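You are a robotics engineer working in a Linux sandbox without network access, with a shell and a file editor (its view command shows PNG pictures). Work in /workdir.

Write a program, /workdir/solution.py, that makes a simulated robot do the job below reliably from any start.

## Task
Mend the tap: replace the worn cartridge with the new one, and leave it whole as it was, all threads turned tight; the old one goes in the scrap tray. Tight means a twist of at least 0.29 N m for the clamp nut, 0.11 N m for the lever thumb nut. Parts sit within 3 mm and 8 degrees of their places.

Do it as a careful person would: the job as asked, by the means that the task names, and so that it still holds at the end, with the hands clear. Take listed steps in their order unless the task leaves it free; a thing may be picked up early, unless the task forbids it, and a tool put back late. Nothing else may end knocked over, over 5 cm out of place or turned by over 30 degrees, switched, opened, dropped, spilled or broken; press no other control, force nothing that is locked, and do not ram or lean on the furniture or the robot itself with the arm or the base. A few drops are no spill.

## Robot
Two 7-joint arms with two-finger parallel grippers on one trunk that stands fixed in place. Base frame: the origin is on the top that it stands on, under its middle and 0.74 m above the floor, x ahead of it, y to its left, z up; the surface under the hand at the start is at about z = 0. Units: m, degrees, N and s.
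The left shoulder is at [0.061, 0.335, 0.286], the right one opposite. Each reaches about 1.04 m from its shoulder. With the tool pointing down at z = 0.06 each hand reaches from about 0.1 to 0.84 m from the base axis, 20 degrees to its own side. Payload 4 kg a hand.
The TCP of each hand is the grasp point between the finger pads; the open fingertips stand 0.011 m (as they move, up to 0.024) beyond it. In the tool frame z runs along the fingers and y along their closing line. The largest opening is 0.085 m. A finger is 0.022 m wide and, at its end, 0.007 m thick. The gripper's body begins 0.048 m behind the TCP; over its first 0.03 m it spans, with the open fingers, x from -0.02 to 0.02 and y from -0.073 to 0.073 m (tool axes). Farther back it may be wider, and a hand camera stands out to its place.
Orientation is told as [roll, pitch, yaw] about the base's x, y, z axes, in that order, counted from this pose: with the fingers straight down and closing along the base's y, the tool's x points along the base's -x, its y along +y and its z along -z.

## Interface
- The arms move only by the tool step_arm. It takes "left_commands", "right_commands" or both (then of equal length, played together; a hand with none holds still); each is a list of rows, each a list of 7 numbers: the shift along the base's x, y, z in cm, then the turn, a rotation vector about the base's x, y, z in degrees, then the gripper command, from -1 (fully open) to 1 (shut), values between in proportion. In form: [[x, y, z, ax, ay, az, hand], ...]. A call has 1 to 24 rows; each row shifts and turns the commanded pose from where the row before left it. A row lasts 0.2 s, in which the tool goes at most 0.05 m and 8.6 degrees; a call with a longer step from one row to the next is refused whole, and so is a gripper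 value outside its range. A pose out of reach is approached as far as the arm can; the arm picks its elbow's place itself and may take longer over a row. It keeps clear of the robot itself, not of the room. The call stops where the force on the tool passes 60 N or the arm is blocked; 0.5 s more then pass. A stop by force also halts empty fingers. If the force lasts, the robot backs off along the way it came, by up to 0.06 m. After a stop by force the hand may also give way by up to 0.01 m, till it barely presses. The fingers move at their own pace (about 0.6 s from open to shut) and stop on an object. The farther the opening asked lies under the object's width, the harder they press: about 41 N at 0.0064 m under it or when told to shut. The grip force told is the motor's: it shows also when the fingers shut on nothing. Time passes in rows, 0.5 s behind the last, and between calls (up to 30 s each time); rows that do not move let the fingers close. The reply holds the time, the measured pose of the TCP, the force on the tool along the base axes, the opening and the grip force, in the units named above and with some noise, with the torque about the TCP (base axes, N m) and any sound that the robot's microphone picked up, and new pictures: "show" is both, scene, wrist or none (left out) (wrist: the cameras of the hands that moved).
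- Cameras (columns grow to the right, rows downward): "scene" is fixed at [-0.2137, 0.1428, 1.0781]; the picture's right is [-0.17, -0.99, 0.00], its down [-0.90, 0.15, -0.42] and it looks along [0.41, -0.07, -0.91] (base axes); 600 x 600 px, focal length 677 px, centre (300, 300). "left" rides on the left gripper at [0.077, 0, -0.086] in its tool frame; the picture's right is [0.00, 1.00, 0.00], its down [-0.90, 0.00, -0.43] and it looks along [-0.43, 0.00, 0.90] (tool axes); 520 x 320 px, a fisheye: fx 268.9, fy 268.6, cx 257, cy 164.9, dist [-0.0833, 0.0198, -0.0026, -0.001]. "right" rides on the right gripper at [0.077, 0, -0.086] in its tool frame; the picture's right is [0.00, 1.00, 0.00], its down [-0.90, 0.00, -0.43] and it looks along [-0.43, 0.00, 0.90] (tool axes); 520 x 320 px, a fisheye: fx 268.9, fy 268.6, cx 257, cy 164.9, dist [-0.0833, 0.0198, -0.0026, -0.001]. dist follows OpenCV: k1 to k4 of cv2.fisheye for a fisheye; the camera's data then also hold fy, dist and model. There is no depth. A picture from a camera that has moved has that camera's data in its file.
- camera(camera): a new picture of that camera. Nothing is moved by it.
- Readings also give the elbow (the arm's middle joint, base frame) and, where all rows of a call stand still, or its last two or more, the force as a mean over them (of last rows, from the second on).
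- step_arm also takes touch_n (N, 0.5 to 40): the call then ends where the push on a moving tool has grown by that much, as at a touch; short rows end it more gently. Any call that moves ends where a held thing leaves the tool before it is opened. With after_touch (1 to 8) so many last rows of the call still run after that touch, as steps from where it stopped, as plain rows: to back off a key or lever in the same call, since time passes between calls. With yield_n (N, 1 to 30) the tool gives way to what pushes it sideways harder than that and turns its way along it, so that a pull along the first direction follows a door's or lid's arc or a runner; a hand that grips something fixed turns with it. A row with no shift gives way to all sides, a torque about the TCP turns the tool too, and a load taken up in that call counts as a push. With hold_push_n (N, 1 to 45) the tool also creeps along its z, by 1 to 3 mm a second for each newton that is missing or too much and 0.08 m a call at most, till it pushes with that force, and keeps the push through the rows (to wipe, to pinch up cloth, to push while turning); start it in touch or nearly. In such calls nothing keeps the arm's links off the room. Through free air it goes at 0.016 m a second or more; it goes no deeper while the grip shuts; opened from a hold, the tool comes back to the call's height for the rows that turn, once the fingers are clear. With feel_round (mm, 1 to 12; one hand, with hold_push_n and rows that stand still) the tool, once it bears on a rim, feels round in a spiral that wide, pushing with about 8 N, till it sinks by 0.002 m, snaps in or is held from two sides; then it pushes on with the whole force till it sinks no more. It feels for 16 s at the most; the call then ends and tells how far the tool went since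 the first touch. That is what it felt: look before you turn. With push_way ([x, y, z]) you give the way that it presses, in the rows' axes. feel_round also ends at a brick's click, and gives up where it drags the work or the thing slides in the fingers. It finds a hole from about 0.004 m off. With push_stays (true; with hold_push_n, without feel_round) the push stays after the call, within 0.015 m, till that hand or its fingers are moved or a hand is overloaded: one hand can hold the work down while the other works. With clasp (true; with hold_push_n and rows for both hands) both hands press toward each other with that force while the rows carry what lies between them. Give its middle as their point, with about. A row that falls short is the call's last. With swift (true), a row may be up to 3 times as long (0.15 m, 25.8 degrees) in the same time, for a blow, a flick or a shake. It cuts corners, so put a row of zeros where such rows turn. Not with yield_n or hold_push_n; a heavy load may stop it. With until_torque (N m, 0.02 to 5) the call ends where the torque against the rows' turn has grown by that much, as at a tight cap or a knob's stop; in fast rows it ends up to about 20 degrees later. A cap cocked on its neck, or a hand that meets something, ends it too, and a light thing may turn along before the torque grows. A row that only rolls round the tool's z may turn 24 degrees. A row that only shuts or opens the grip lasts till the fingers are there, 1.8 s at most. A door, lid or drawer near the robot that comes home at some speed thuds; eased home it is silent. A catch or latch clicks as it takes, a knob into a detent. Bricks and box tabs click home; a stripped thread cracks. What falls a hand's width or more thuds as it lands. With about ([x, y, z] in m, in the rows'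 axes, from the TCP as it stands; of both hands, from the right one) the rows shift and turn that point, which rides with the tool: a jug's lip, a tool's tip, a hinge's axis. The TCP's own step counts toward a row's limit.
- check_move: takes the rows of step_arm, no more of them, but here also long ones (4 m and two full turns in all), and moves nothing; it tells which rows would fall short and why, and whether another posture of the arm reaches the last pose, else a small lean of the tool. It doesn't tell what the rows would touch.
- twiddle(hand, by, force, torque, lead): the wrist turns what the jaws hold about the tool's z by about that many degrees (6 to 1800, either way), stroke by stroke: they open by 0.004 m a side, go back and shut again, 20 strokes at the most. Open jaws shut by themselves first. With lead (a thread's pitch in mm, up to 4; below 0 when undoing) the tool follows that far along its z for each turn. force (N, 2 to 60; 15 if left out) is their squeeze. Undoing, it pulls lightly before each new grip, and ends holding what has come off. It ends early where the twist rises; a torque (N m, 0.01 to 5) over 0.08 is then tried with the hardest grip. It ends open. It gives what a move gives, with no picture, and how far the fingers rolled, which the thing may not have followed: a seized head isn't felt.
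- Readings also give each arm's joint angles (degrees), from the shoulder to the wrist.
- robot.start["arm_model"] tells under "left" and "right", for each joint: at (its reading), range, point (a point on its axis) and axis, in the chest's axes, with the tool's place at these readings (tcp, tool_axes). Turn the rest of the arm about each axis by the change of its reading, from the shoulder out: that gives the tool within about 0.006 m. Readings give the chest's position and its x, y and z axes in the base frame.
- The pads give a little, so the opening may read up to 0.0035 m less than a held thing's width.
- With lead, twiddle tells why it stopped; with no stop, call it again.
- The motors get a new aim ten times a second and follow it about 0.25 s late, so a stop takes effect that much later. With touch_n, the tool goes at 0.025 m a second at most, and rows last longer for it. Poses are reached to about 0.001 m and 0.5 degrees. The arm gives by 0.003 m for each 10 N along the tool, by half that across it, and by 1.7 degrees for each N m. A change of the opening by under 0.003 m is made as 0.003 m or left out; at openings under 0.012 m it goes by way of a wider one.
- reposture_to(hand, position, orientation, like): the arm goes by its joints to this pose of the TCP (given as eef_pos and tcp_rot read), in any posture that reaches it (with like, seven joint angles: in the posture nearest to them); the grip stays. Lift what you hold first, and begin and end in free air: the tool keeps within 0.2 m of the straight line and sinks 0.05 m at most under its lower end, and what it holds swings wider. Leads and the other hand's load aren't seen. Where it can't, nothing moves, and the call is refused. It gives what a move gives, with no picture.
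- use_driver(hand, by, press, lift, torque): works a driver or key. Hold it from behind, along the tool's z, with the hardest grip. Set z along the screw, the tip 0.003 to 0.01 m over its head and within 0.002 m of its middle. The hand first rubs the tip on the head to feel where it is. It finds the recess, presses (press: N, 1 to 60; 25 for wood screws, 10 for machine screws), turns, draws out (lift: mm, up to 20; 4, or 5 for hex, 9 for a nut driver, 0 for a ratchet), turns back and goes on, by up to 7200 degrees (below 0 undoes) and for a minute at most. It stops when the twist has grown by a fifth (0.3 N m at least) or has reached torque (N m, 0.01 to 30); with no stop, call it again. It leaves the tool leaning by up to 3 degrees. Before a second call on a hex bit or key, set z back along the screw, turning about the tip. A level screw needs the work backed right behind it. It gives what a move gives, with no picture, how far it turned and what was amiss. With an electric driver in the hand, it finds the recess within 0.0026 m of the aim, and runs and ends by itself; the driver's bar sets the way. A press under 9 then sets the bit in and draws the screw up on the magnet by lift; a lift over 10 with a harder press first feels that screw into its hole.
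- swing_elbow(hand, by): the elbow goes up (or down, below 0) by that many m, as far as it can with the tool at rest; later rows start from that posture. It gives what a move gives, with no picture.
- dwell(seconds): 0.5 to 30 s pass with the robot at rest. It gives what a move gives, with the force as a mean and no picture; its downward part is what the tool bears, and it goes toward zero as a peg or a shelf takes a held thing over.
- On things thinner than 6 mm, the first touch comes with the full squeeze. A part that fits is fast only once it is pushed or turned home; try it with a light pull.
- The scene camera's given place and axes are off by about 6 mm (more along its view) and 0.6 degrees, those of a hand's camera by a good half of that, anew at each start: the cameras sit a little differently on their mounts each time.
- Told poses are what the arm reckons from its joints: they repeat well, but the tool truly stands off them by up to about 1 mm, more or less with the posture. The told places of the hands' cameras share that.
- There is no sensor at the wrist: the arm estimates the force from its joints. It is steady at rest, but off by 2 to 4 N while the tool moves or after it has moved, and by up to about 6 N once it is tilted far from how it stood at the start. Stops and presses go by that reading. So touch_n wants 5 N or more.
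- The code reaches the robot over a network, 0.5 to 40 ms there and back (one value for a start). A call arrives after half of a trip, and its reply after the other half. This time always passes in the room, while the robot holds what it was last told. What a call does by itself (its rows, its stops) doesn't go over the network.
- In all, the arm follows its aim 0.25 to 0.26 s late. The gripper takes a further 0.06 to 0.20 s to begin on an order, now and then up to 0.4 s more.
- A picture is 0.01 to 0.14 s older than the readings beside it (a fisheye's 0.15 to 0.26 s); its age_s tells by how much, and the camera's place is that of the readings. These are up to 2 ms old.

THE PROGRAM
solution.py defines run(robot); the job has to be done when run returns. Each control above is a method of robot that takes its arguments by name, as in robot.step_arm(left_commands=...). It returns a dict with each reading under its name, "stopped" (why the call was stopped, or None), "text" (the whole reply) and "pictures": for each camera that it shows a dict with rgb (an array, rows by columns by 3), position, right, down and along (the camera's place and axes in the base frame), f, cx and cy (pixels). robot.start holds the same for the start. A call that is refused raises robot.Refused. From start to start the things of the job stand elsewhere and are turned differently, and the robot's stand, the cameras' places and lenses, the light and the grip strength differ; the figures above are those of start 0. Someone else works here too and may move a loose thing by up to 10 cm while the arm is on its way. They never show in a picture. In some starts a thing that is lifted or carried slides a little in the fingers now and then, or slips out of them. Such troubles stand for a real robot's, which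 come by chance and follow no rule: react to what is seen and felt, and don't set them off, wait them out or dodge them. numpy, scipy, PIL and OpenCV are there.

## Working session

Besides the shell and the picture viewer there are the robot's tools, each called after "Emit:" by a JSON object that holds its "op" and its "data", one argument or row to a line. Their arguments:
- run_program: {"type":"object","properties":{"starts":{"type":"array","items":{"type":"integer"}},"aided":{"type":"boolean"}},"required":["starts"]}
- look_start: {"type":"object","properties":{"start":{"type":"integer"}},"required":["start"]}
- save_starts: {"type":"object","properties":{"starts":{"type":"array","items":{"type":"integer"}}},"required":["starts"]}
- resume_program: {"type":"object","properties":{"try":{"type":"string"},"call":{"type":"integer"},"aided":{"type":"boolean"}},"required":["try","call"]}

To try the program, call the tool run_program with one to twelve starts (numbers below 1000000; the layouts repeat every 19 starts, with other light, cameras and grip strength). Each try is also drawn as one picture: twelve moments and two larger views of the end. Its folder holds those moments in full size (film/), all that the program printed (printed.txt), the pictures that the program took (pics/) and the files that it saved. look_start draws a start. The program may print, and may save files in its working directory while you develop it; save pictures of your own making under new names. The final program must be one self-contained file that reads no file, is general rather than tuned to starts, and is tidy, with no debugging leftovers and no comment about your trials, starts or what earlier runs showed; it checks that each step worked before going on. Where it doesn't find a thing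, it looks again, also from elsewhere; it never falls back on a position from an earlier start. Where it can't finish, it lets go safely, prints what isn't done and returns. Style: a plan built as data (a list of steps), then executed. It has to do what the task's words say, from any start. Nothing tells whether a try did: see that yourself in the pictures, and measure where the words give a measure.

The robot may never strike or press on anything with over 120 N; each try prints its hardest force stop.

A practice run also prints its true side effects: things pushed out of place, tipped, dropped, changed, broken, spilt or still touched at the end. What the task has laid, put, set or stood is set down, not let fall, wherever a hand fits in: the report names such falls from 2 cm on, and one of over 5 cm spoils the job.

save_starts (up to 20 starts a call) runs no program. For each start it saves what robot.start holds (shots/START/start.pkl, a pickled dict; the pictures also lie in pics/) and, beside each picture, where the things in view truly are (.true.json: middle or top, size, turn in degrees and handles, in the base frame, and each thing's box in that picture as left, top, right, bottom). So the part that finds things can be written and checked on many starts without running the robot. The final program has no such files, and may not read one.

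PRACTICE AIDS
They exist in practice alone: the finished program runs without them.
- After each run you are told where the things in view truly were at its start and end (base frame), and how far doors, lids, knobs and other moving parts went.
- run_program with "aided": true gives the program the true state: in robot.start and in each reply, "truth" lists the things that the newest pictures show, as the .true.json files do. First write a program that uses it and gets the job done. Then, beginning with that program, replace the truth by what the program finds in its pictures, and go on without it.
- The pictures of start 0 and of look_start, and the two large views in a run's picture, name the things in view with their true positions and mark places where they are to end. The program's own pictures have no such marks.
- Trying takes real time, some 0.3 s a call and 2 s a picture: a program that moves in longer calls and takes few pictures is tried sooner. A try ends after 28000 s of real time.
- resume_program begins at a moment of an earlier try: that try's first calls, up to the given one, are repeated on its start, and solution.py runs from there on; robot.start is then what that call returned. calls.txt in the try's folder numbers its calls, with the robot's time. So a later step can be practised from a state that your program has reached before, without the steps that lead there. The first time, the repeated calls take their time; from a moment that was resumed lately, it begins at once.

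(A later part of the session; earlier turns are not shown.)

```bash
cd /workdir; cat dev/aided1.py; cat dev/vis.py; cat dev/show.py; cat dev/sum.sh; cat dev/lay.py
```

```text
import json
LOG=open('log.txt','w')
def L(*a): print(*a,file=LOG,flush=True)
class A(Arm):
    n=0; miny=9
    def log(s,tag=''):
        r=s.r;h=s.h
        f=lambda k,m=1,d=1:' '.join(f'{v*m:.{d}f}' for v in np.atleast_1d(r[h+'_'+k]))
        extra=[l[:200] for l in r['text'].split('\n') if not l.startswith(("left_","right_","t:","chest","left joints","right joints","stops so far","hardest"))]
        L(f"{tag} t{r['t']:.0f} p {f('eef_pos',1000)} r {f('tcp_rot')} F {f('contact_force')} T {r[h+'_ft_torque'][2]:.2f} o {f('opening',1000)} g{f('grasp_force',1,0)} |q {f('joint angles',1,0)} e {f('elbow',1,2)}",extra or '')
        s.miny=min(s.miny,r[h+'_elbow'][1])
    def pic(s,name,cam=None):
        cam=cam or s.h; s.n+=1
        r=s.robot.camera(camera=cam); P=dict(r['pictures'][cam]); P['tcp']=s.p; P['R']=s.R; P['truth']=r.get('truth'); P['opening']=s.val('opening')
        pickle.dump(P,open(f'{s.n:03d}_{name}.pkl','wb'))
        for t in P['truth']:
            if 'centre' in t:
                o=s.T.get(t['name'])
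                if o and t['name']!=s.held and not name.startswith(('parked','fitted')) and (np.linalg.norm(np.subtract(o['centre'],t['centre']))>0.006): L('  MOVED',name,t['name'],o['centre'],o['yaw'],t['centre'],t['yaw'],t['tilt'])
                s.T[t['name']]=t
        return P
    def inhand(s,n,tag):
        P=s.pic(tag+'_'+n); t=s.T[FULL[n]]; c=np.array(t['centre'])
        if n=='lever': c=c+0.03*np.array([np.cos(np.radians(t['yaw']+90)),np.sin(np.radians(t['yaw']+90)),0])
        d=s.R.T@(c-s.p); L('  INHAND',n,tag,np.round(d*1000,1),'yaw',round(wrap(t['yaw']-s.yaw)),'tilt',t['tilt'],'open',s.val('opening')); return d,t
    def free(s): s.cp=s.p.copy(); s.cR=s.R.copy(); s.yaw+=wrap(s.val('tcp_rot')[2]-s.yaw)
    def sync(s):
        Arm.sync(s)
        if s.h=='right': m=s.q7-180+s.bearing(s.cp); s.yaw=m+wrap(s.yaw-m)
    def easy(s,p,yaw,per=360,q7=-30):
        m=q7-180+s.bearing(p); return m+wrap(yaw-m,per)
def clearance(p,yaw,w,obs):
    H=[(x,sg*(w/2+0.0035),-tip(w),0.006) for x in(-0.006,0.006) for sg in(-1,1)]+[(x,sg*(w/2+0.018),0.012,0.011) for x in(-0.008,0.008) for sg in(-1,1)]+[(x,sg*(0.048+0.13*w),0.03,0.014) for x in(-0.006,0.006) for sg in(-1,1)]
    H+=[(0,0,0.075,0.045),(0.082,0,0.075,0.022),(0.055,0,0.09,0.012),(0.055,0.025,0.135,0.025),(0.055,-0.025,0.135,0.025)]
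    R=rpy(0,0,yaw); m=1
    for x,y,h,r in H:
        q=(np.array(p)+R@[x,y,-h])
        for a,b,rr,top in obs:
            a=np.array(a);b=np.array(b); t=np.clip((q[:2]-a)@(b-a)/max((b-a)@(b-a),1e-9),0,1)
            m=min(m,max(np.linalg.norm(q[:2]-a-t*(b-a))-r-rr,q[2]-top))
    return m
FULL=dict(cap='lever cap',thumb='lever thumb nut',lever='tap lever',dome='tap dome',ring='heat stop ring',clamp='clamp nut',worn='worn cartridge',new='new cartridge',tray='scrap tray')
PARTS['lever']=PARTS['tap lever']
class Stop(Exception): pass
def run(robot):
    try: job(robot)
    except Stop as e: print('STOP',e); L('STOP',e)
def job(robot):
    T={t['name']:t for t in robot.start['truth'] if 'centre' in t}
    b=A(robot,'left'); p=(0.25,0.68,0.40); b.go(p,b.yaw_for(p,np.clip(b.q7,-90,90)),tag='left')
    a=A(robot,'right'); a.r=b.r; a.T=T; a.held=None
    def go(*x,**k):
        ok=a.go(*x,**k)
        if not ok and not a.held and 'left the tool' in a.r['text']: return go(*x,**k)
        if not ok and 'touch_n' not in k and 'until_torque' not in k:
            a.pic('trouble'); a.pic('trouble_scene','scene'); L('  TRUTH',a.held,T.get(a.held))
            if a.held and a.val('grasp_force')>5 and a.val('opening')>0.015 and 'soft' in k.get('tag',''): return
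            a.call('dwell',seconds=2); a.pic('trouble'); a.pic('trouble_scene','scene'); L('  TRUTH',a.held,T.get(a.held))
            raise Stop((k.get('tag'),a.held,a.r['t'],T.get(a.held)))
    def up(z=0.28,**k): go((a.cp[0],a.cp[1],z),**k)
    go((0.30,-0.05,0.38),a.easy((0.3,-0.05),-90),tag='survey'); a.pic('survey1'); a.pic('scene','scene')
    go((0.25,0.12,0.38),-180,tag='survey'); a.pic('survey2')
    X,Y=T['lever cap']['centre'][:2]; TAP=np.array([X,Y])
    go((X,Y,0.27),-90); a.pic('tap90'); go(yaw=-180); a.pic('tap180'); go(yaw=-265); a.pic('tap265')
    spots={}
    def spot(n):
        g=np.stack(np.meshgrid(np.arange(0.12,0.6,0.01),np.arange(-0.35,0.4,0.01)),-1).reshape(-1,2)
        D=lambda p:np.linalg.norm(g-np.array(p[:2]),axis=1)
        tr=T['scrap tray']; c,s=np.cos(np.radians(tr['yaw'])),np.sin(np.radians(tr['yaw'])); u=np.abs((g-tr['centre'][:2])@np.array([[c,-s],[s,c]]))-0.07
        lf=T['leaflet']; c,s=np.cos(np.radians(lf['yaw'])),np.sin(np.radians(lf['yaw'])); v=np.abs((g-lf['centre'][:2])@np.array([[c,-s],[s,c]]))-[0.21,0.097]
        cl=[D(a.sh)-0.29,0.63-D(a.sh),D(TAP)-0.15,D(TAP-[0.1,0])-0.13,D((0,0))-0.18,D((0.06,0.33))-0.22,np.linalg.norm(np.maximum(u,0),axis=1)-0.065,
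            np.linalg.norm(np.maximum(v,0),axis=1)-0.11,D(T['new cartridge']['centre'])-0.12,X+0.25-g[:,0]]+[D(p)-0.09 for p in spots.values()]
        if n=='lever':
            D2=lambda p:np.linalg.norm(g-[0.06,0]-np.array(p[:2]),axis=1)
            u=np.abs((g-[0.06,0]-tr['centre'][:2])@np.array([[np.cos(np.radians(tr['yaw'])),-np.sin(np.radians(tr['yaw']))],[np.sin(np.radians(tr['yaw'])),np.cos(np.radians(tr['yaw']))]]))-0.07
            cl+=[D2(p)-0.08 for p in spots.values()]+[np.linalg.norm(np.maximum(u,0),axis=1)-0.045,D2(T['new cartridge']['centre'])-0.10]
        m=np.min(cl,0); cost=D(TAP)+20*np.maximum(-m,0); i=np.argmin(cost); L('  SPOT',n,g[i],m[i]); spots[n]=g[i]
        if n=='lever': spots['blade']=g[i]-[0.06,0]
        return g[i]
    def park(n,xy,yaw,floor=0):
        H=hold_z(n)+floor
        go((*xy,a.cp[2]),yaw,tag='carry'); a.inhand(n,'carried'); go((*xy,H+0.012),tag='down'); a.free(); a.inhand(n,'low'); go((*xy,H-0.008),v=0.002,touch_n=5,tag='touch')
        a.held=None; a.grip(g_of(PARTS[n][0]+0.015)); up(0.10); a.free(); a.held=FULL[n]; a.pic('parked_'+n); a.held=None; up()
    def unscrew(n,pitch):
        w=PARTS[n][0]; z=a.cp[2]
        for k in range(14):
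            go(yaw=-265,g=g_of(w+0.012),tag='back'); a.free(); go((X,Y,z)); a.grip(1); z+=pitch*190/360
            go((X,Y,z),-75,w=20,tag='turn')
            z0=a.p[2]; go((X,Y,z+0.004),tag='lift')
            if a.p[2]-z0>0.0025: return
            go((X,Y,z)); a.grip(g_of(w+0.012))
        raise Stop('unscrew')
    for n in ['cap','thumb','lever','dome','ring','clamp','worn']:
        w,f,h,t=PARTS[n]; L('##',n)
        yaw={'lever':-180}.get(n,-90)
        go((X,Y,0.28),yaw,g=g_of(min(0.085,w+0.02))); a.free(); go((X,Y,f+hold_z(n)+0.03)); a.pic('tap_'+n); go((X,Y,f+hold_z(n))); a.held=FULL[n]
        if n=='thumb': unscrew(n,0.0008)
        elif n=='clamp': unscrew(n,0.0015)
        else: a.grip(1)
        go((X,Y,a.cp[2]+0.02),v=0.004,tag='pull'); up(0.205+hold_z(n),tag='up'); a.free(); a.inhand(n,'lifted')
        xy=spot(n) if n!='worn' else np.array(T['scrap tray']['centre'][:2])
        if n=='worn':
            d=np.linalg.norm(xy-a.sh)
            if d<0.27: xy=xy+(xy-a.sh)/d*min(0.035,0.27-d)
        park(n,xy,a.easy(xy,-180 if n=='lever' else -90),0.004*(n=='worn'))
    def where(n):
        t=T[FULL[n]]; c=np.array(t['centre'][:2])
        if n=='lever': return c+0.03*np.array([np.cos(np.radians(t['yaw']+90)),np.sin(np.radians(t['yaw']+90))]),t['yaw']+90
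        return c,t['yaw']
    def pick(n):
        w=PARTS[n][0]; op=g_of(min(0.085,w+0.02)); per={'new':180,'lever':360}.get(n,360)
        for k in range(4):
            xy,yw=where(n); yaw=a.easy(xy,yw+180 if n=='lever' else -90,per)
            if n=='new':
                obs=[(TAP,TAP,0.03,0.19),(TAP,TAP-[0.098,0],0.018,0.1),((0,0),(-0.08,0),0.055,0.3),((0.06,0.33),(0.06,0.33),0.08,0.5)]
                ys=a.easy(xy,0,1e-6,0)+np.arange(-140,100,10); cl=np.array([clearance((*xy,hold_z(n)),y,0.044,obs) for y in ys])
                i=np.argmax(np.minimum(cl,0.03)-np.abs(ys-ys[11])*1e-4); yaw=ys[i]; L('  YAW',yaw,cl[i])
            go((*xy,0.2 if k else 0.28),yaw,g=op,tag='over'); go((*xy,hold_z(n)+(0.07 if n=='new' else 0.06))); a.free(); a.pic('pick_'+n)
            if np.linalg.norm(where(n)[0]-xy)<0.004:
                go((*xy,PARTS[n][2]*(n!='new')+0.063*(n=='new')+0.006+tip(w+0.02))); a.pic('near_'+n)
                if np.linalg.norm(where(n)[0]-xy)<0.004:
                    go((*xy,hold_z(n)),v=0.004,touch_n=6); a.pic('at_'+n)
                    if np.linalg.norm(where(n)[0]-xy)<0.004: break
            up(0.2)
        a.held=FULL[n]; a.grip(1); a.inhand(n,'gripped'); up(0.205+hold_z(n),tag='up'); a.inhand(n,'picked')
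        go((X,Y,a.cp[2]),{'lever':-180,'new':-170+wrap(a.yaw-90-yw+170,180)}.get(n,-90),tag='carry'); a.free(); return a.inhand(n,'brought')
    def screw(n,pitch,tq):
        w=PARTS[n][0]; z=a.cp[2]
        for k in range(14):
            a.grip(g_of(w+0.012)); go(yaw=-75,tag='back'); a.free(); go((X,Y,z)); a.grip(1); z=max(z-pitch*190/360,PARTS[n][1]+hold_z(n))
            go((X,Y,z),-265,w=15,tag='turn',until_torque=tq)
            if a.r['stopped'] and k>3 or (n=='thumb' and k>8): break
        a.grip(g_of(w+0.012)); go(yaw=-120,tag='back'); a.free(); go((X,Y,PARTS[n][1]+hold_z(n)))
        a.call('twiddle',hand='right',by=360,force=60,torque={'thumb':0.17,'clamp':0.55}[n],lead=pitch*1000); a.g=g_of(w+0.01)
    for n in ['new','clamp','ring','dome','lever','thumb','cap']:
        w,f,h,t=PARTS[n]; L('## fit',n); d,tr=pick(n)
        off=a.R@d; H=-off[2]+h/2; xy=TAP-off[:2]
        yaw=a.yaw-wrap(tr['yaw']+90,180) if n in('new','lever') else a.yaw
        top={'new':0.135,'thumb':0.188}.get(n,0.188); seat={'clamp':0.1235,'thumb':0.1755,'cap':0.175,'dome':0.114}.get(n,f)
        go((*xy,H+top),yaw); go((*xy,H+min(top,seat+0.012)),v=0.004,touch_n=6,tag='insert') ; go((*xy,H+seat-0.004),v=0.002,touch_n=6,tag='insert')
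        if a.p[2]-H>seat+0.003:
            if n in ('thumb','lever','ring','clamp'): a.rows([[0,0,0,0,0,0,1]]*3,hold_push_n=8,feel_round=4,tag='feel')
            if n=='new':
                z=a.cp[2]-0.005
                for dy in (2,-2,4,-4,6,-6):
                    go((*xy,z),yaw+dy,tag='sweep')
                    if a.p[2]-H<seat+0.002: break
        if n in('cap','dome'):
            a.rows([[0,0,0,0,0,0,1]]*4,hold_push_n=12,tag='push')
        if n in('thumb','clamp'):
            go(a.cp-[0,0,0.0015],a.yaw-90,w=15,tag='start'); a.cp[2]=a.p[2]; screw(n,{'thumb':0.0008,'clamp':0.0015}[n],{'thumb':0.18,'clamp':0.3}[n])
        a.held=None; a.grip(g_of(w+0.015)); up(a.cp[2]+0.03); a.free()
        if n in('cap','dome'):
            ww={'cap':0.012,'dome':0.031}[n]; zt=f+h+tip(ww)
            go((X,Y,zt+0.012),g=g_of(ww)); a.grip(g_of(ww)); go((X,Y,zt-0.004),v=0.002,touch_n=6,tag='touchtop')
            a.rows([[0,0,0,0,0,0,a.g]]*8,hold_push_n=40,tag='press'); up(a.cp[2]+0.04); a.free()
        a.held=FULL[n]; a.pic('fitted_'+n); a.held=None; L('  FITTED',T[FULL[n]]); up()
    up(0.36); print('done',round(a.r['t']),'elbow margin',round(a.miny-(Y-0.7),2))
import pickle,numpy as np,cv2,glob
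def load(f): return pickle.load(open(f,'rb'))
def project(P,X):
    d=np.asarray(X,float)-P['position']; x,y,z=d@P['right'],d@P['down'],d@P['along']
    if 'dist' not in P: return np.stack([x/z*P['f']+P['cx'],y/z*P['f']+P['cy']],-1)
    r=np.hypot(x,y)+1e-12; t=np.arctan2(r,z); k=P['dist']; td=t*(1+k[0]*t**2+k[1]*t**4+k[2]*t**6+k[3]*t**8)
    return np.stack([x/r*td*P['f']+P['cx'],y/r*td*P['fy']+P['cy']],-1)
def ortho(P,c,z,half,res):
    u=np.arange(-half,half,res)+res/2
    X=np.stack(np.broadcast_arrays(c[0]-u[:,None],c[1]-u[None,:],z),-1); uv=project(P,X).astype(np.float32)
    return cv2.remap(P['rgb'],uv[...,0],uv[...,1],cv2.INTER_CUBIC)
def save(f,ims,cols):
    H=max(i.shape[0] for i in ims);W=max(i.shape[1] for i in ims)
    ims=[cv2.copyMakeBorder(np.ascontiguousarray(i if i.ndim==3 else np.dstack([i]*3)).astype(np.uint8),0,H-i.shape[0],0,W-i.shape[1],0) for i in ims]
    while len(ims)%cols: ims.append(ims[0]*0)
    cv2.imwrite(f,np.vstack([np.hstack(ims[i:i+cols]) for i in range(0,len(ims),cols)])[:,:,::-1])
import sys; sys.path.insert(0,'dev')
from vis import *
import os
cols,sc=int(sys.argv[1]),float(sys.argv[2]); ims=[]
for f in sys.argv[3:]:
    P=load(f); im=cv2.resize(P['rgb'],None,fx=sc,fy=sc,interpolation=cv2.INTER_CUBIC).copy()
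    cv2.putText(im,f.split('/')[1][9:]+':'+os.path.basename(f)[:-4],(3,14),0,0.5,(255,255,0),1); ims.append(im)
save('dev/a.png',ims,cols)
for d in runs/$1_*; do echo; echo "== $d $(cat $d/printed.txt | tail -1 | cut -c1-200)"; python - $d <<'P'
import sys,re,numpy as np
last={}
for l in open(sys.argv[1]+'/log.txt'):
    if 'MOVED' in l or 'thud' in l or 'left the tool' in l or 'out of reach' in l or 'crack' in l or 'blocked' in l: print(l.strip()[:330])
    m=re.match(r'\s+INHAND (\w+) (\w+) \[(.*?)\] yaw (\S+) tilt (\S+)',l)
    if m:
        v=np.array([float(x) for x in m[3].split()]+[float(m[4]),float(m[5])])
        if m[2] not in('lifted','gripped') and m[1] in last:
            d=v-last[m[1]]; d[3]=(d[3]+180)%360-180
            if np.abs(d[:3]).max()>1.7 or np.abs(d[3:]).max()>2: print('SLIDE',m[1],m[2],last[m[1]],v)
        last[m[1]]=v
P
done
import json,pickle,numpy as np
for s in sorted(range(39),key=lambda s:(s%19,s)):
    T={}
    for c in ['scene','left','right']:
        for t in json.load(open(f'shots/{s}/pics/000_{c}.true.json'))['things']:
            if 'centre' in t: T[t['name']]=t
    st=pickle.load(open(f'shots/{s}/start.pkl','rb'))
    f=lambda n:(f"{T[n]['centre'][0]:.3f} {T[n]['centre'][1]:6.3f} {T[n]['yaw']:5.0f}" if n in T else '-'*18)
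    print(f'{s:2d}',f('lever cap'),'|',f('new cartridge'),'|',f('scrap tray'),'|',f('leaflet'),'| R',np.round(st['right_eef_pos'],2),round(st['right_tcp_rot'][2]),'L',np.round(st['left_eef_pos'],2),round(st['left_tcp_rot'][2]))
```

```bash
cd /workdir; python dev/lay.py; cat dev/hand.py | head -60; ls runs/025_start1; cat shots/0/pics/000_scene.true.json | head -c 3000
```

```text
 0 0.225  0.130   -90 | 0.097  0.100    -7 | ------------------ | 0.498  0.252   -87 | R [ 0.37 -0.05  0.45] 0 L [0.46 0.44 0.34] 0
19 0.225  0.130   -90 | 0.097  0.100    -7 | 0.273 -0.185  -116 | 0.498  0.252   -87 | R [ 0.37 -0.07  0.41] 0 L [0.49 0.4  0.35] 0
38 0.225  0.130   -90 | 0.097  0.100    -7 | 0.273 -0.185  -116 | 0.498  0.252   -87 | R [ 0.37 -0.05  0.42] 0 L [0.31 0.22 0.42] 0
 1 0.275  0.180   -90 | 0.126  0.127  -168 | 0.173 -0.164   -74 | 0.521  0.163   -86 | R [0.38 0.02 0.34] 0 L [0.42 0.4  0.35] 0
20 0.275  0.180   -90 | 0.126  0.127  -168 | ------------------ | 0.521  0.163   -85 | R [0.46 0.02 0.39] 0 L [0.4  0.43 0.36] 0
 2 0.275  0.280   -90 | 0.213  0.089   -91 | 0.238 -0.078  -117 | 0.508  0.402   -92 | R [0.37 0.06 0.32] 0 L [0.38 0.49 0.41] 0
21 0.275  0.280   -90 | 0.213  0.089   -91 | 0.238 -0.077  -117 | 0.508  0.402   -92 | R [0.37 0.05 0.32] 0 L [0.39 0.43 0.35] 0
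 3 0.325  0.130   -90 | 0.330 -0.011    83 | ------------------ | ------------------ | R [ 0.37 -0.09  0.44] 0 L [0.28 0.25 0.44] 0
22 0.325  0.130   -90 | 0.330 -0.011    83 | 0.173 -0.030  -143 | 0.570  0.172   -77 | R [ 0.45 -0.11  0.32] 0 L [0.31 0.21 0.43] 0
 4 0.225  0.130   -90 | 0.125  0.233   169 | 0.158 -0.054   -69 | 0.517  0.119   -90 | R [0.38 0.   0.32] 0 L [0.36 0.48 0.4 ] 0
23 0.225  0.130   -90 | 0.125  0.233   169 | 0.158 -0.054   -69 | 0.517  0.119   -90 | R [0.38 0.03 0.32] 0 L [0.37 0.46 0.35] 0
 5 0.325  0.230   -90 | 0.219  0.170   166 | 0.331 -0.015    78 | 0.561  0.286   -80 | R [0.37 0.05 0.34] 0 L [0.43 0.46 0.4 ] 0
24 0.325  0.230   -90 | 0.219  0.170   166 | 0.331 -0.015    78 | 0.561  0.286   -80 | R [0.37 0.06 0.43] 0 L [0.35 0.41 0.42] 0
 6 0.225  0.230   -90 | 0.109  0.124   -61 | 0.308 -0.084  -125 | 0.480  0.265   -86 | R [0.38 0.   0.44] 0 L [0.33 0.43 0.44] 0
25 0.225  0.230   -90 | 0.109  0.124   -61 | 0.308 -0.084  -125 | 0.480  0.265   -86 | R [0.38 0.01 0.36] 0 L [0.31 0.45 0.41] 0
 7 0.275  0.230   -90 | 0.281  0.367  -147 | 0.267 -0.066    -9 | 0.560  0.298   -90 | R [0.37 0.07 0.42] 0 L [0.31 0.45 0.43] 0
26 0.275  0.230   -90 | 0.281  0.367  -147 | 0.267 -0.066    -9 | 0.560  0.298   -90 | R [0.38 0.01 0.35] 0 L [0.41 0.47 0.41] 0
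 8 0.325  0.080   -90 | 0.345 -0.052    24 | 0.335 -0.269   -70 | 0.592  0.194   -91 | R [ 0.34 -0.17  0.44] 0 L [0.44 0.15 0.35] 0
27 0.325  0.080   -90 | 0.345 -0.052    24 | 0.335 -0.269   -70 | 0.592  0.194   -91 | R [ 0.34 -0.15  0.4 ] 0 L [0.35 0.14 0.4 ] 0
 9 0.175  0.230   -90 | 0.141  0.085    65 | 0.195 -0.069   141 | 0.432  0.245   -86 | R [0.37 0.06 0.35] 0 L [0.41 0.59 0.37] 0
28 0.175  0.230   -90 | 0.141  0.085    65 | 0.195 -0.069   141 | 0.432  0.245   -86 | R [0.38 0.02 0.35] 0 L [0.29 0.46 0.43] 0
10 0.325  0.230   -90 | 0.194  0.137   -50 | 0.196 -0.109  -120 | 0.605  0.162   -92 | R [0.38 0.02 0.39] 0 L [0.36 0.52 0.36] 0
29 0.325  0.230   -90 | 0.194  0.137   -50 | 0.196 -0.109  -120 | 0.605  0.162   -92 | R [0.37 0.06 0.32] 0 L [0.42 0.47 0.39] 0
11 0.325  0.130   -90 | 0.374 -0.004   131 | 0.205 -0.092    46 | 0.587  0.241   -95 | R [ 0.37 -0.09  0.35] 0 L [0.33 0.18 0.42] 0
30 0.325  0.130   -90 | 0.374 -0.004   131 | 0.205 -0.092    46 | 0.587  0.241   -95 | R [ 0.45 -0.11  0.32] 0 L [0.46 0.3  0.37] 0
12 0.275  0.180   -90 | 0.280  0.033    16 | 0.282 -0.142   -87 | 0.524  0.102   -93 | R [ 0.37 -0.05  0.42] 0 L [0.28 0.25 0.43] 0
31 0.275  0.180   -90 | 0.280  0.033    16 | 0.282 -0.142   -87 | 0.524  0.102   -93 | R [ 0.46 -0.03  0.4 ] 0 L [0.33 0.32 0.42] 0
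13 0.275  0.230   -90 | 0.249  0.056   171 | ------------------ | 0.496  0.186   -93 | R [0.37 0.07 0.38] 0 L [0.39 0.43 0.36] 0
32 0.275  0.230   -90 | 0.249  0.056   171 | 0.168 -0.097   -86 | 0.496  0.186   -93 | R [0.37 0.05 0.32] 0 L [0.36 0.51 0.37] 0
14 0.325  0.180   -90 | 0.244 -0.057   -70 | 0.435 -0.159  -108 | 0.587  0.263   -93 | R [ 0.37 -0.09  0.43] 0 L [0.36 0.28 0.38] 0
33 0.325  0.180   -90 | 0.244 -0.057   -70 | 0.435 -0.159  -108 | 0.587  0.263   -93 | R [ 0.37 -0.08  0.41] 0 L [0.49 0.32 0.34] 0
15 0.225  0.080   -90 | 0.174 -0.082  -130 | 0.271 -0.239   -76 | 0.505  0.034   -92 | R [ 0.32 -0.2   0.45] 0 L [0.36 0.1  0.4 ] 0
34 0.225  0.080   -90 | 0.174 -0.082  -130 | 0.271 -0.239   -76 | 0.505  0.034   -92 | R [ 0.35 -0.15  0.43] 0 L [0.36 0.11 0.35] 0
16 0.275  0.180   -90 | 0.278  0.033  -134 | 0.272 -0.113  -105 | 0.559  0.122   -92 | R [ 0.46 -0.04  0.39] 0 L [0.35 0.29 0.41] 0
35 0.275  0.180   -90 | 0.278  0.033  -134 | 0.272 -0.113  -105 | 0.559  0.122   -92 | R [ 0.38 -0.03  0.32] 0 L [0.29 0.24 0.45] 0
17 0.325  0.230   -90 | 0.338  0.065   109 | 0.185  0.007  -113 | 0.551  0.136  -104 | R [0.37 0.05 0.32] 0 L [0.36 0.48 0.37] 0
36 0.325  0.230   -90 | 0.338  0.065   109 | 0.185  0.007  -113 | 0.551  0.136  -104 | R [0.37 0.06 0.35] 0 L [0.43 0.46 0.36] 0
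18 0.325  0.080   -90 | 0.253 -0.061   -29 | 0.284 -0.225   -97 | 0.555  0.029  -100 | R [ 0.33 -0.18  0.39] 0 L [0.43 0.16 0.36] 0
37 0.325  0.080   -90 | 0.253 -0.061   -29 | 0.284 -0.225   -97 | 0.555  0.029  -100 | R [ 0.33 -0.19  0.45] 0 L [0.36 0.11 0.36] 0
import pickle,numpy as np,cv2,sys
from scipy.spatial.transform import Rotation as Rot
R0=np.diag([-1.,1.,-1.])
ims=[]
for s,h in [(5,'right'),(3,'right'),(3,'left'),(2,'right'),(1,'right'),(22,'right')]:
    st=pickle.load(open(f'shots/{s}/start.pkl','rb')); P=st['pictures']['scene']
    p=np.array(st[h+'_eef_pos']); R=Rot.from_euler('xyz',st[h+'_tcp_rot'],degrees=True).as_matrix()@R0
    def pr(q):
        d=p+R@np.array(q)-P['position']; z=d@P['along']; return np.array([d@P['right']/z*P['f']+P['cx'],d@P['down']/z*P['f']+P['cy']])
    c=pr([0.03,0,-0.1]); K=2.5; M=np.array([[K,0,300-K*c[0]],[0,K,300-K*c[1]]])
    im=cv2.warpAffine(P['rgb'][:,:,::-1],M,(600,600),flags=cv2.INTER_CUBIC)
    def line(a,b,col): cv2.line(im,tuple(int(v) for v in M@[*pr(a),1]),tuple(int(v) for v in M@[*pr(b),1]),col,1)
    line([0,0,0],[0,0,-0.3],(0,255,255))
    for z,col in [(-0.086,(0,0,255)),(-0.15,(0,255,0))]:
        line([0,0,z],[0.1,0,z],col); line([0.1,-0.05,z],[0.1,0.05,z],col); line([0,-0.05,z],[0,0.05,z],col)
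    cv2.circle(im,tuple(int(v) for v in M@[*pr([0.077,0,-0.086]),1]),4,(255,0,255),1)
    ims.append(im)
cv2.imwrite('dev/a.png',np.vstack([np.hstack(ims[:3]),np.hstack(ims[3:])]))
001_survey1.pkl
002_scene.pkl
003_survey2.pkl
004_tap90.pkl
005_tap180.pkl
006_tap265.pkl
007_tap_cap.pkl
008_lifted_cap.pkl
009_carried_cap.pkl
010_low_cap.pkl
011_parked_cap.pkl
012_tap_thumb.pkl
013_lifted_thumb.pkl
014_carried_thumb.pkl
015_low_thumb.pkl
016_parked_thumb.pkl
017_tap_lever.pkl
018_lifted_lever.pkl
019_carried_lever.pkl
020_low_lever.pkl
021_parked_lever.pkl
022_tap_dome.pkl
023_lifted_dome.pkl
024_carried_dome.pkl
025_low_dome.pkl
026_parked_dome.pkl
027_tap_ring.pkl
028_lifted_ring.pkl
029_carried_ring.pkl
030_low_ring.pkl
031_parked_ring.pkl
032_tap_clamp.pkl
033_lifted_clamp.pkl
034_carried_clamp.pkl
035_low_clamp.pkl
036_parked_clamp.pkl
037_tap_worn.pkl
038_lifted_worn.pkl
039_carried_worn.pkl
040_low_worn.pkl
041_parked_worn.pkl
042_pick_new.pkl
043_near_new.pkl
044_at_new.pkl
045_gripped_new.pkl
046_picked_new.pkl
047_brought_new.pkl
048_fitted_new.pkl
049_pick_clamp.pkl
050_near_clamp.pkl
051_at_clamp.pkl
052_gripped_clamp.pkl
053_picked_clamp.pkl
054_brought_clamp.pkl
055_fitted_clamp.pkl
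056_pick_ring.pkl
057_near_ring.pkl
058_at_ring.pkl
059_gripped_ring.pkl
060_picked_ring.pkl
061_brought_ring.pkl
062_fitted_ring.pkl
063_pick_dome.pkl
064_near_dome.pkl
065_at_dome.pkl
066_gripped_dome.pkl
067_picked_dome.pkl
068_brought_dome.pkl
069_fitted_dome.pkl
070_pick_lever.pkl
071_near_lever.pkl
072_at_lever.pkl
073_gripped_lever.pkl
074_picked_lever.pkl
075_brought_lever.pkl
076_fitted_lever.pkl
077_pick_thumb.pkl
078_near_thumb.pkl
079_at_thumb.pkl
080_gripped_thumb.pkl
081_picked_thumb.pkl
082_brought_thumb.pkl
083_fitted_thumb.pkl
084_pick_cap.pkl
085_near_cap.pkl
086_at_cap.pkl
087_gripped_cap.pkl
088_picked_cap.pkl
089_brought_cap.pkl
090_fitted_cap.pkl
calls.txt
film
film.png
log.txt
pics
printed.txt
solution.py
{"time_s": 0.0, "things": [{"name": "new cartridge", "centre": [0.097, 0.1, 0.044], "size": [0.042, 0.035, 0.088], "yaw": -7.0, "tilt": 0, "foot_top_z": [0.0, 0.089], "box": [284, 379, 306, 407]}, {"name": "tap lever", "centre": [0.195, 0.13, 0.163], "size": [0.04, 0.1, 0.018], "yaw": -90.0, "tilt": 0, "foot_top_z": [0.154, 0.172], "box": [247, 282, 275, 337]}, {"name": "tap dome", "centre": [0.225, 0.13, 0.131], "size": [0.055, 0.055, 0.038], "yaw": -90.0, "tilt": 0, "foot_top_z": [0.112, 0.151], "box": [244, 283, 280, 318]}, {"name": "lever cap", "centre": [0.225, 0.13, 0.181], "size": [0.037, 0.037, 0.017], "yaw": -90.0, "tilt": 0, "foot_top_z": [0.173, 0.19], "box": [247, 271, 273, 297]}, {"name": "scrap tray", "top": [0.273, -0.185, 0.004], "size": [0.126, 0.126], "yaw": -116.0}, {"name": "leaflet", "centre": [0.498, 0.252, 0.133], "size": [0.42, 0.193, 0.265], "yaw": -87.0, "tilt": 0, "foot_top_z": [0.0, 0.265], "box": [25, 65, 301, 266]}, {"name": "masking tape", "centre": [0.53, 0.73, 0.013], "size": [0.112, 0.112, 0.025], "yaw": -90.0, "tilt":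 0, "foot_top_z": [0.0, 0.025]}]}
```

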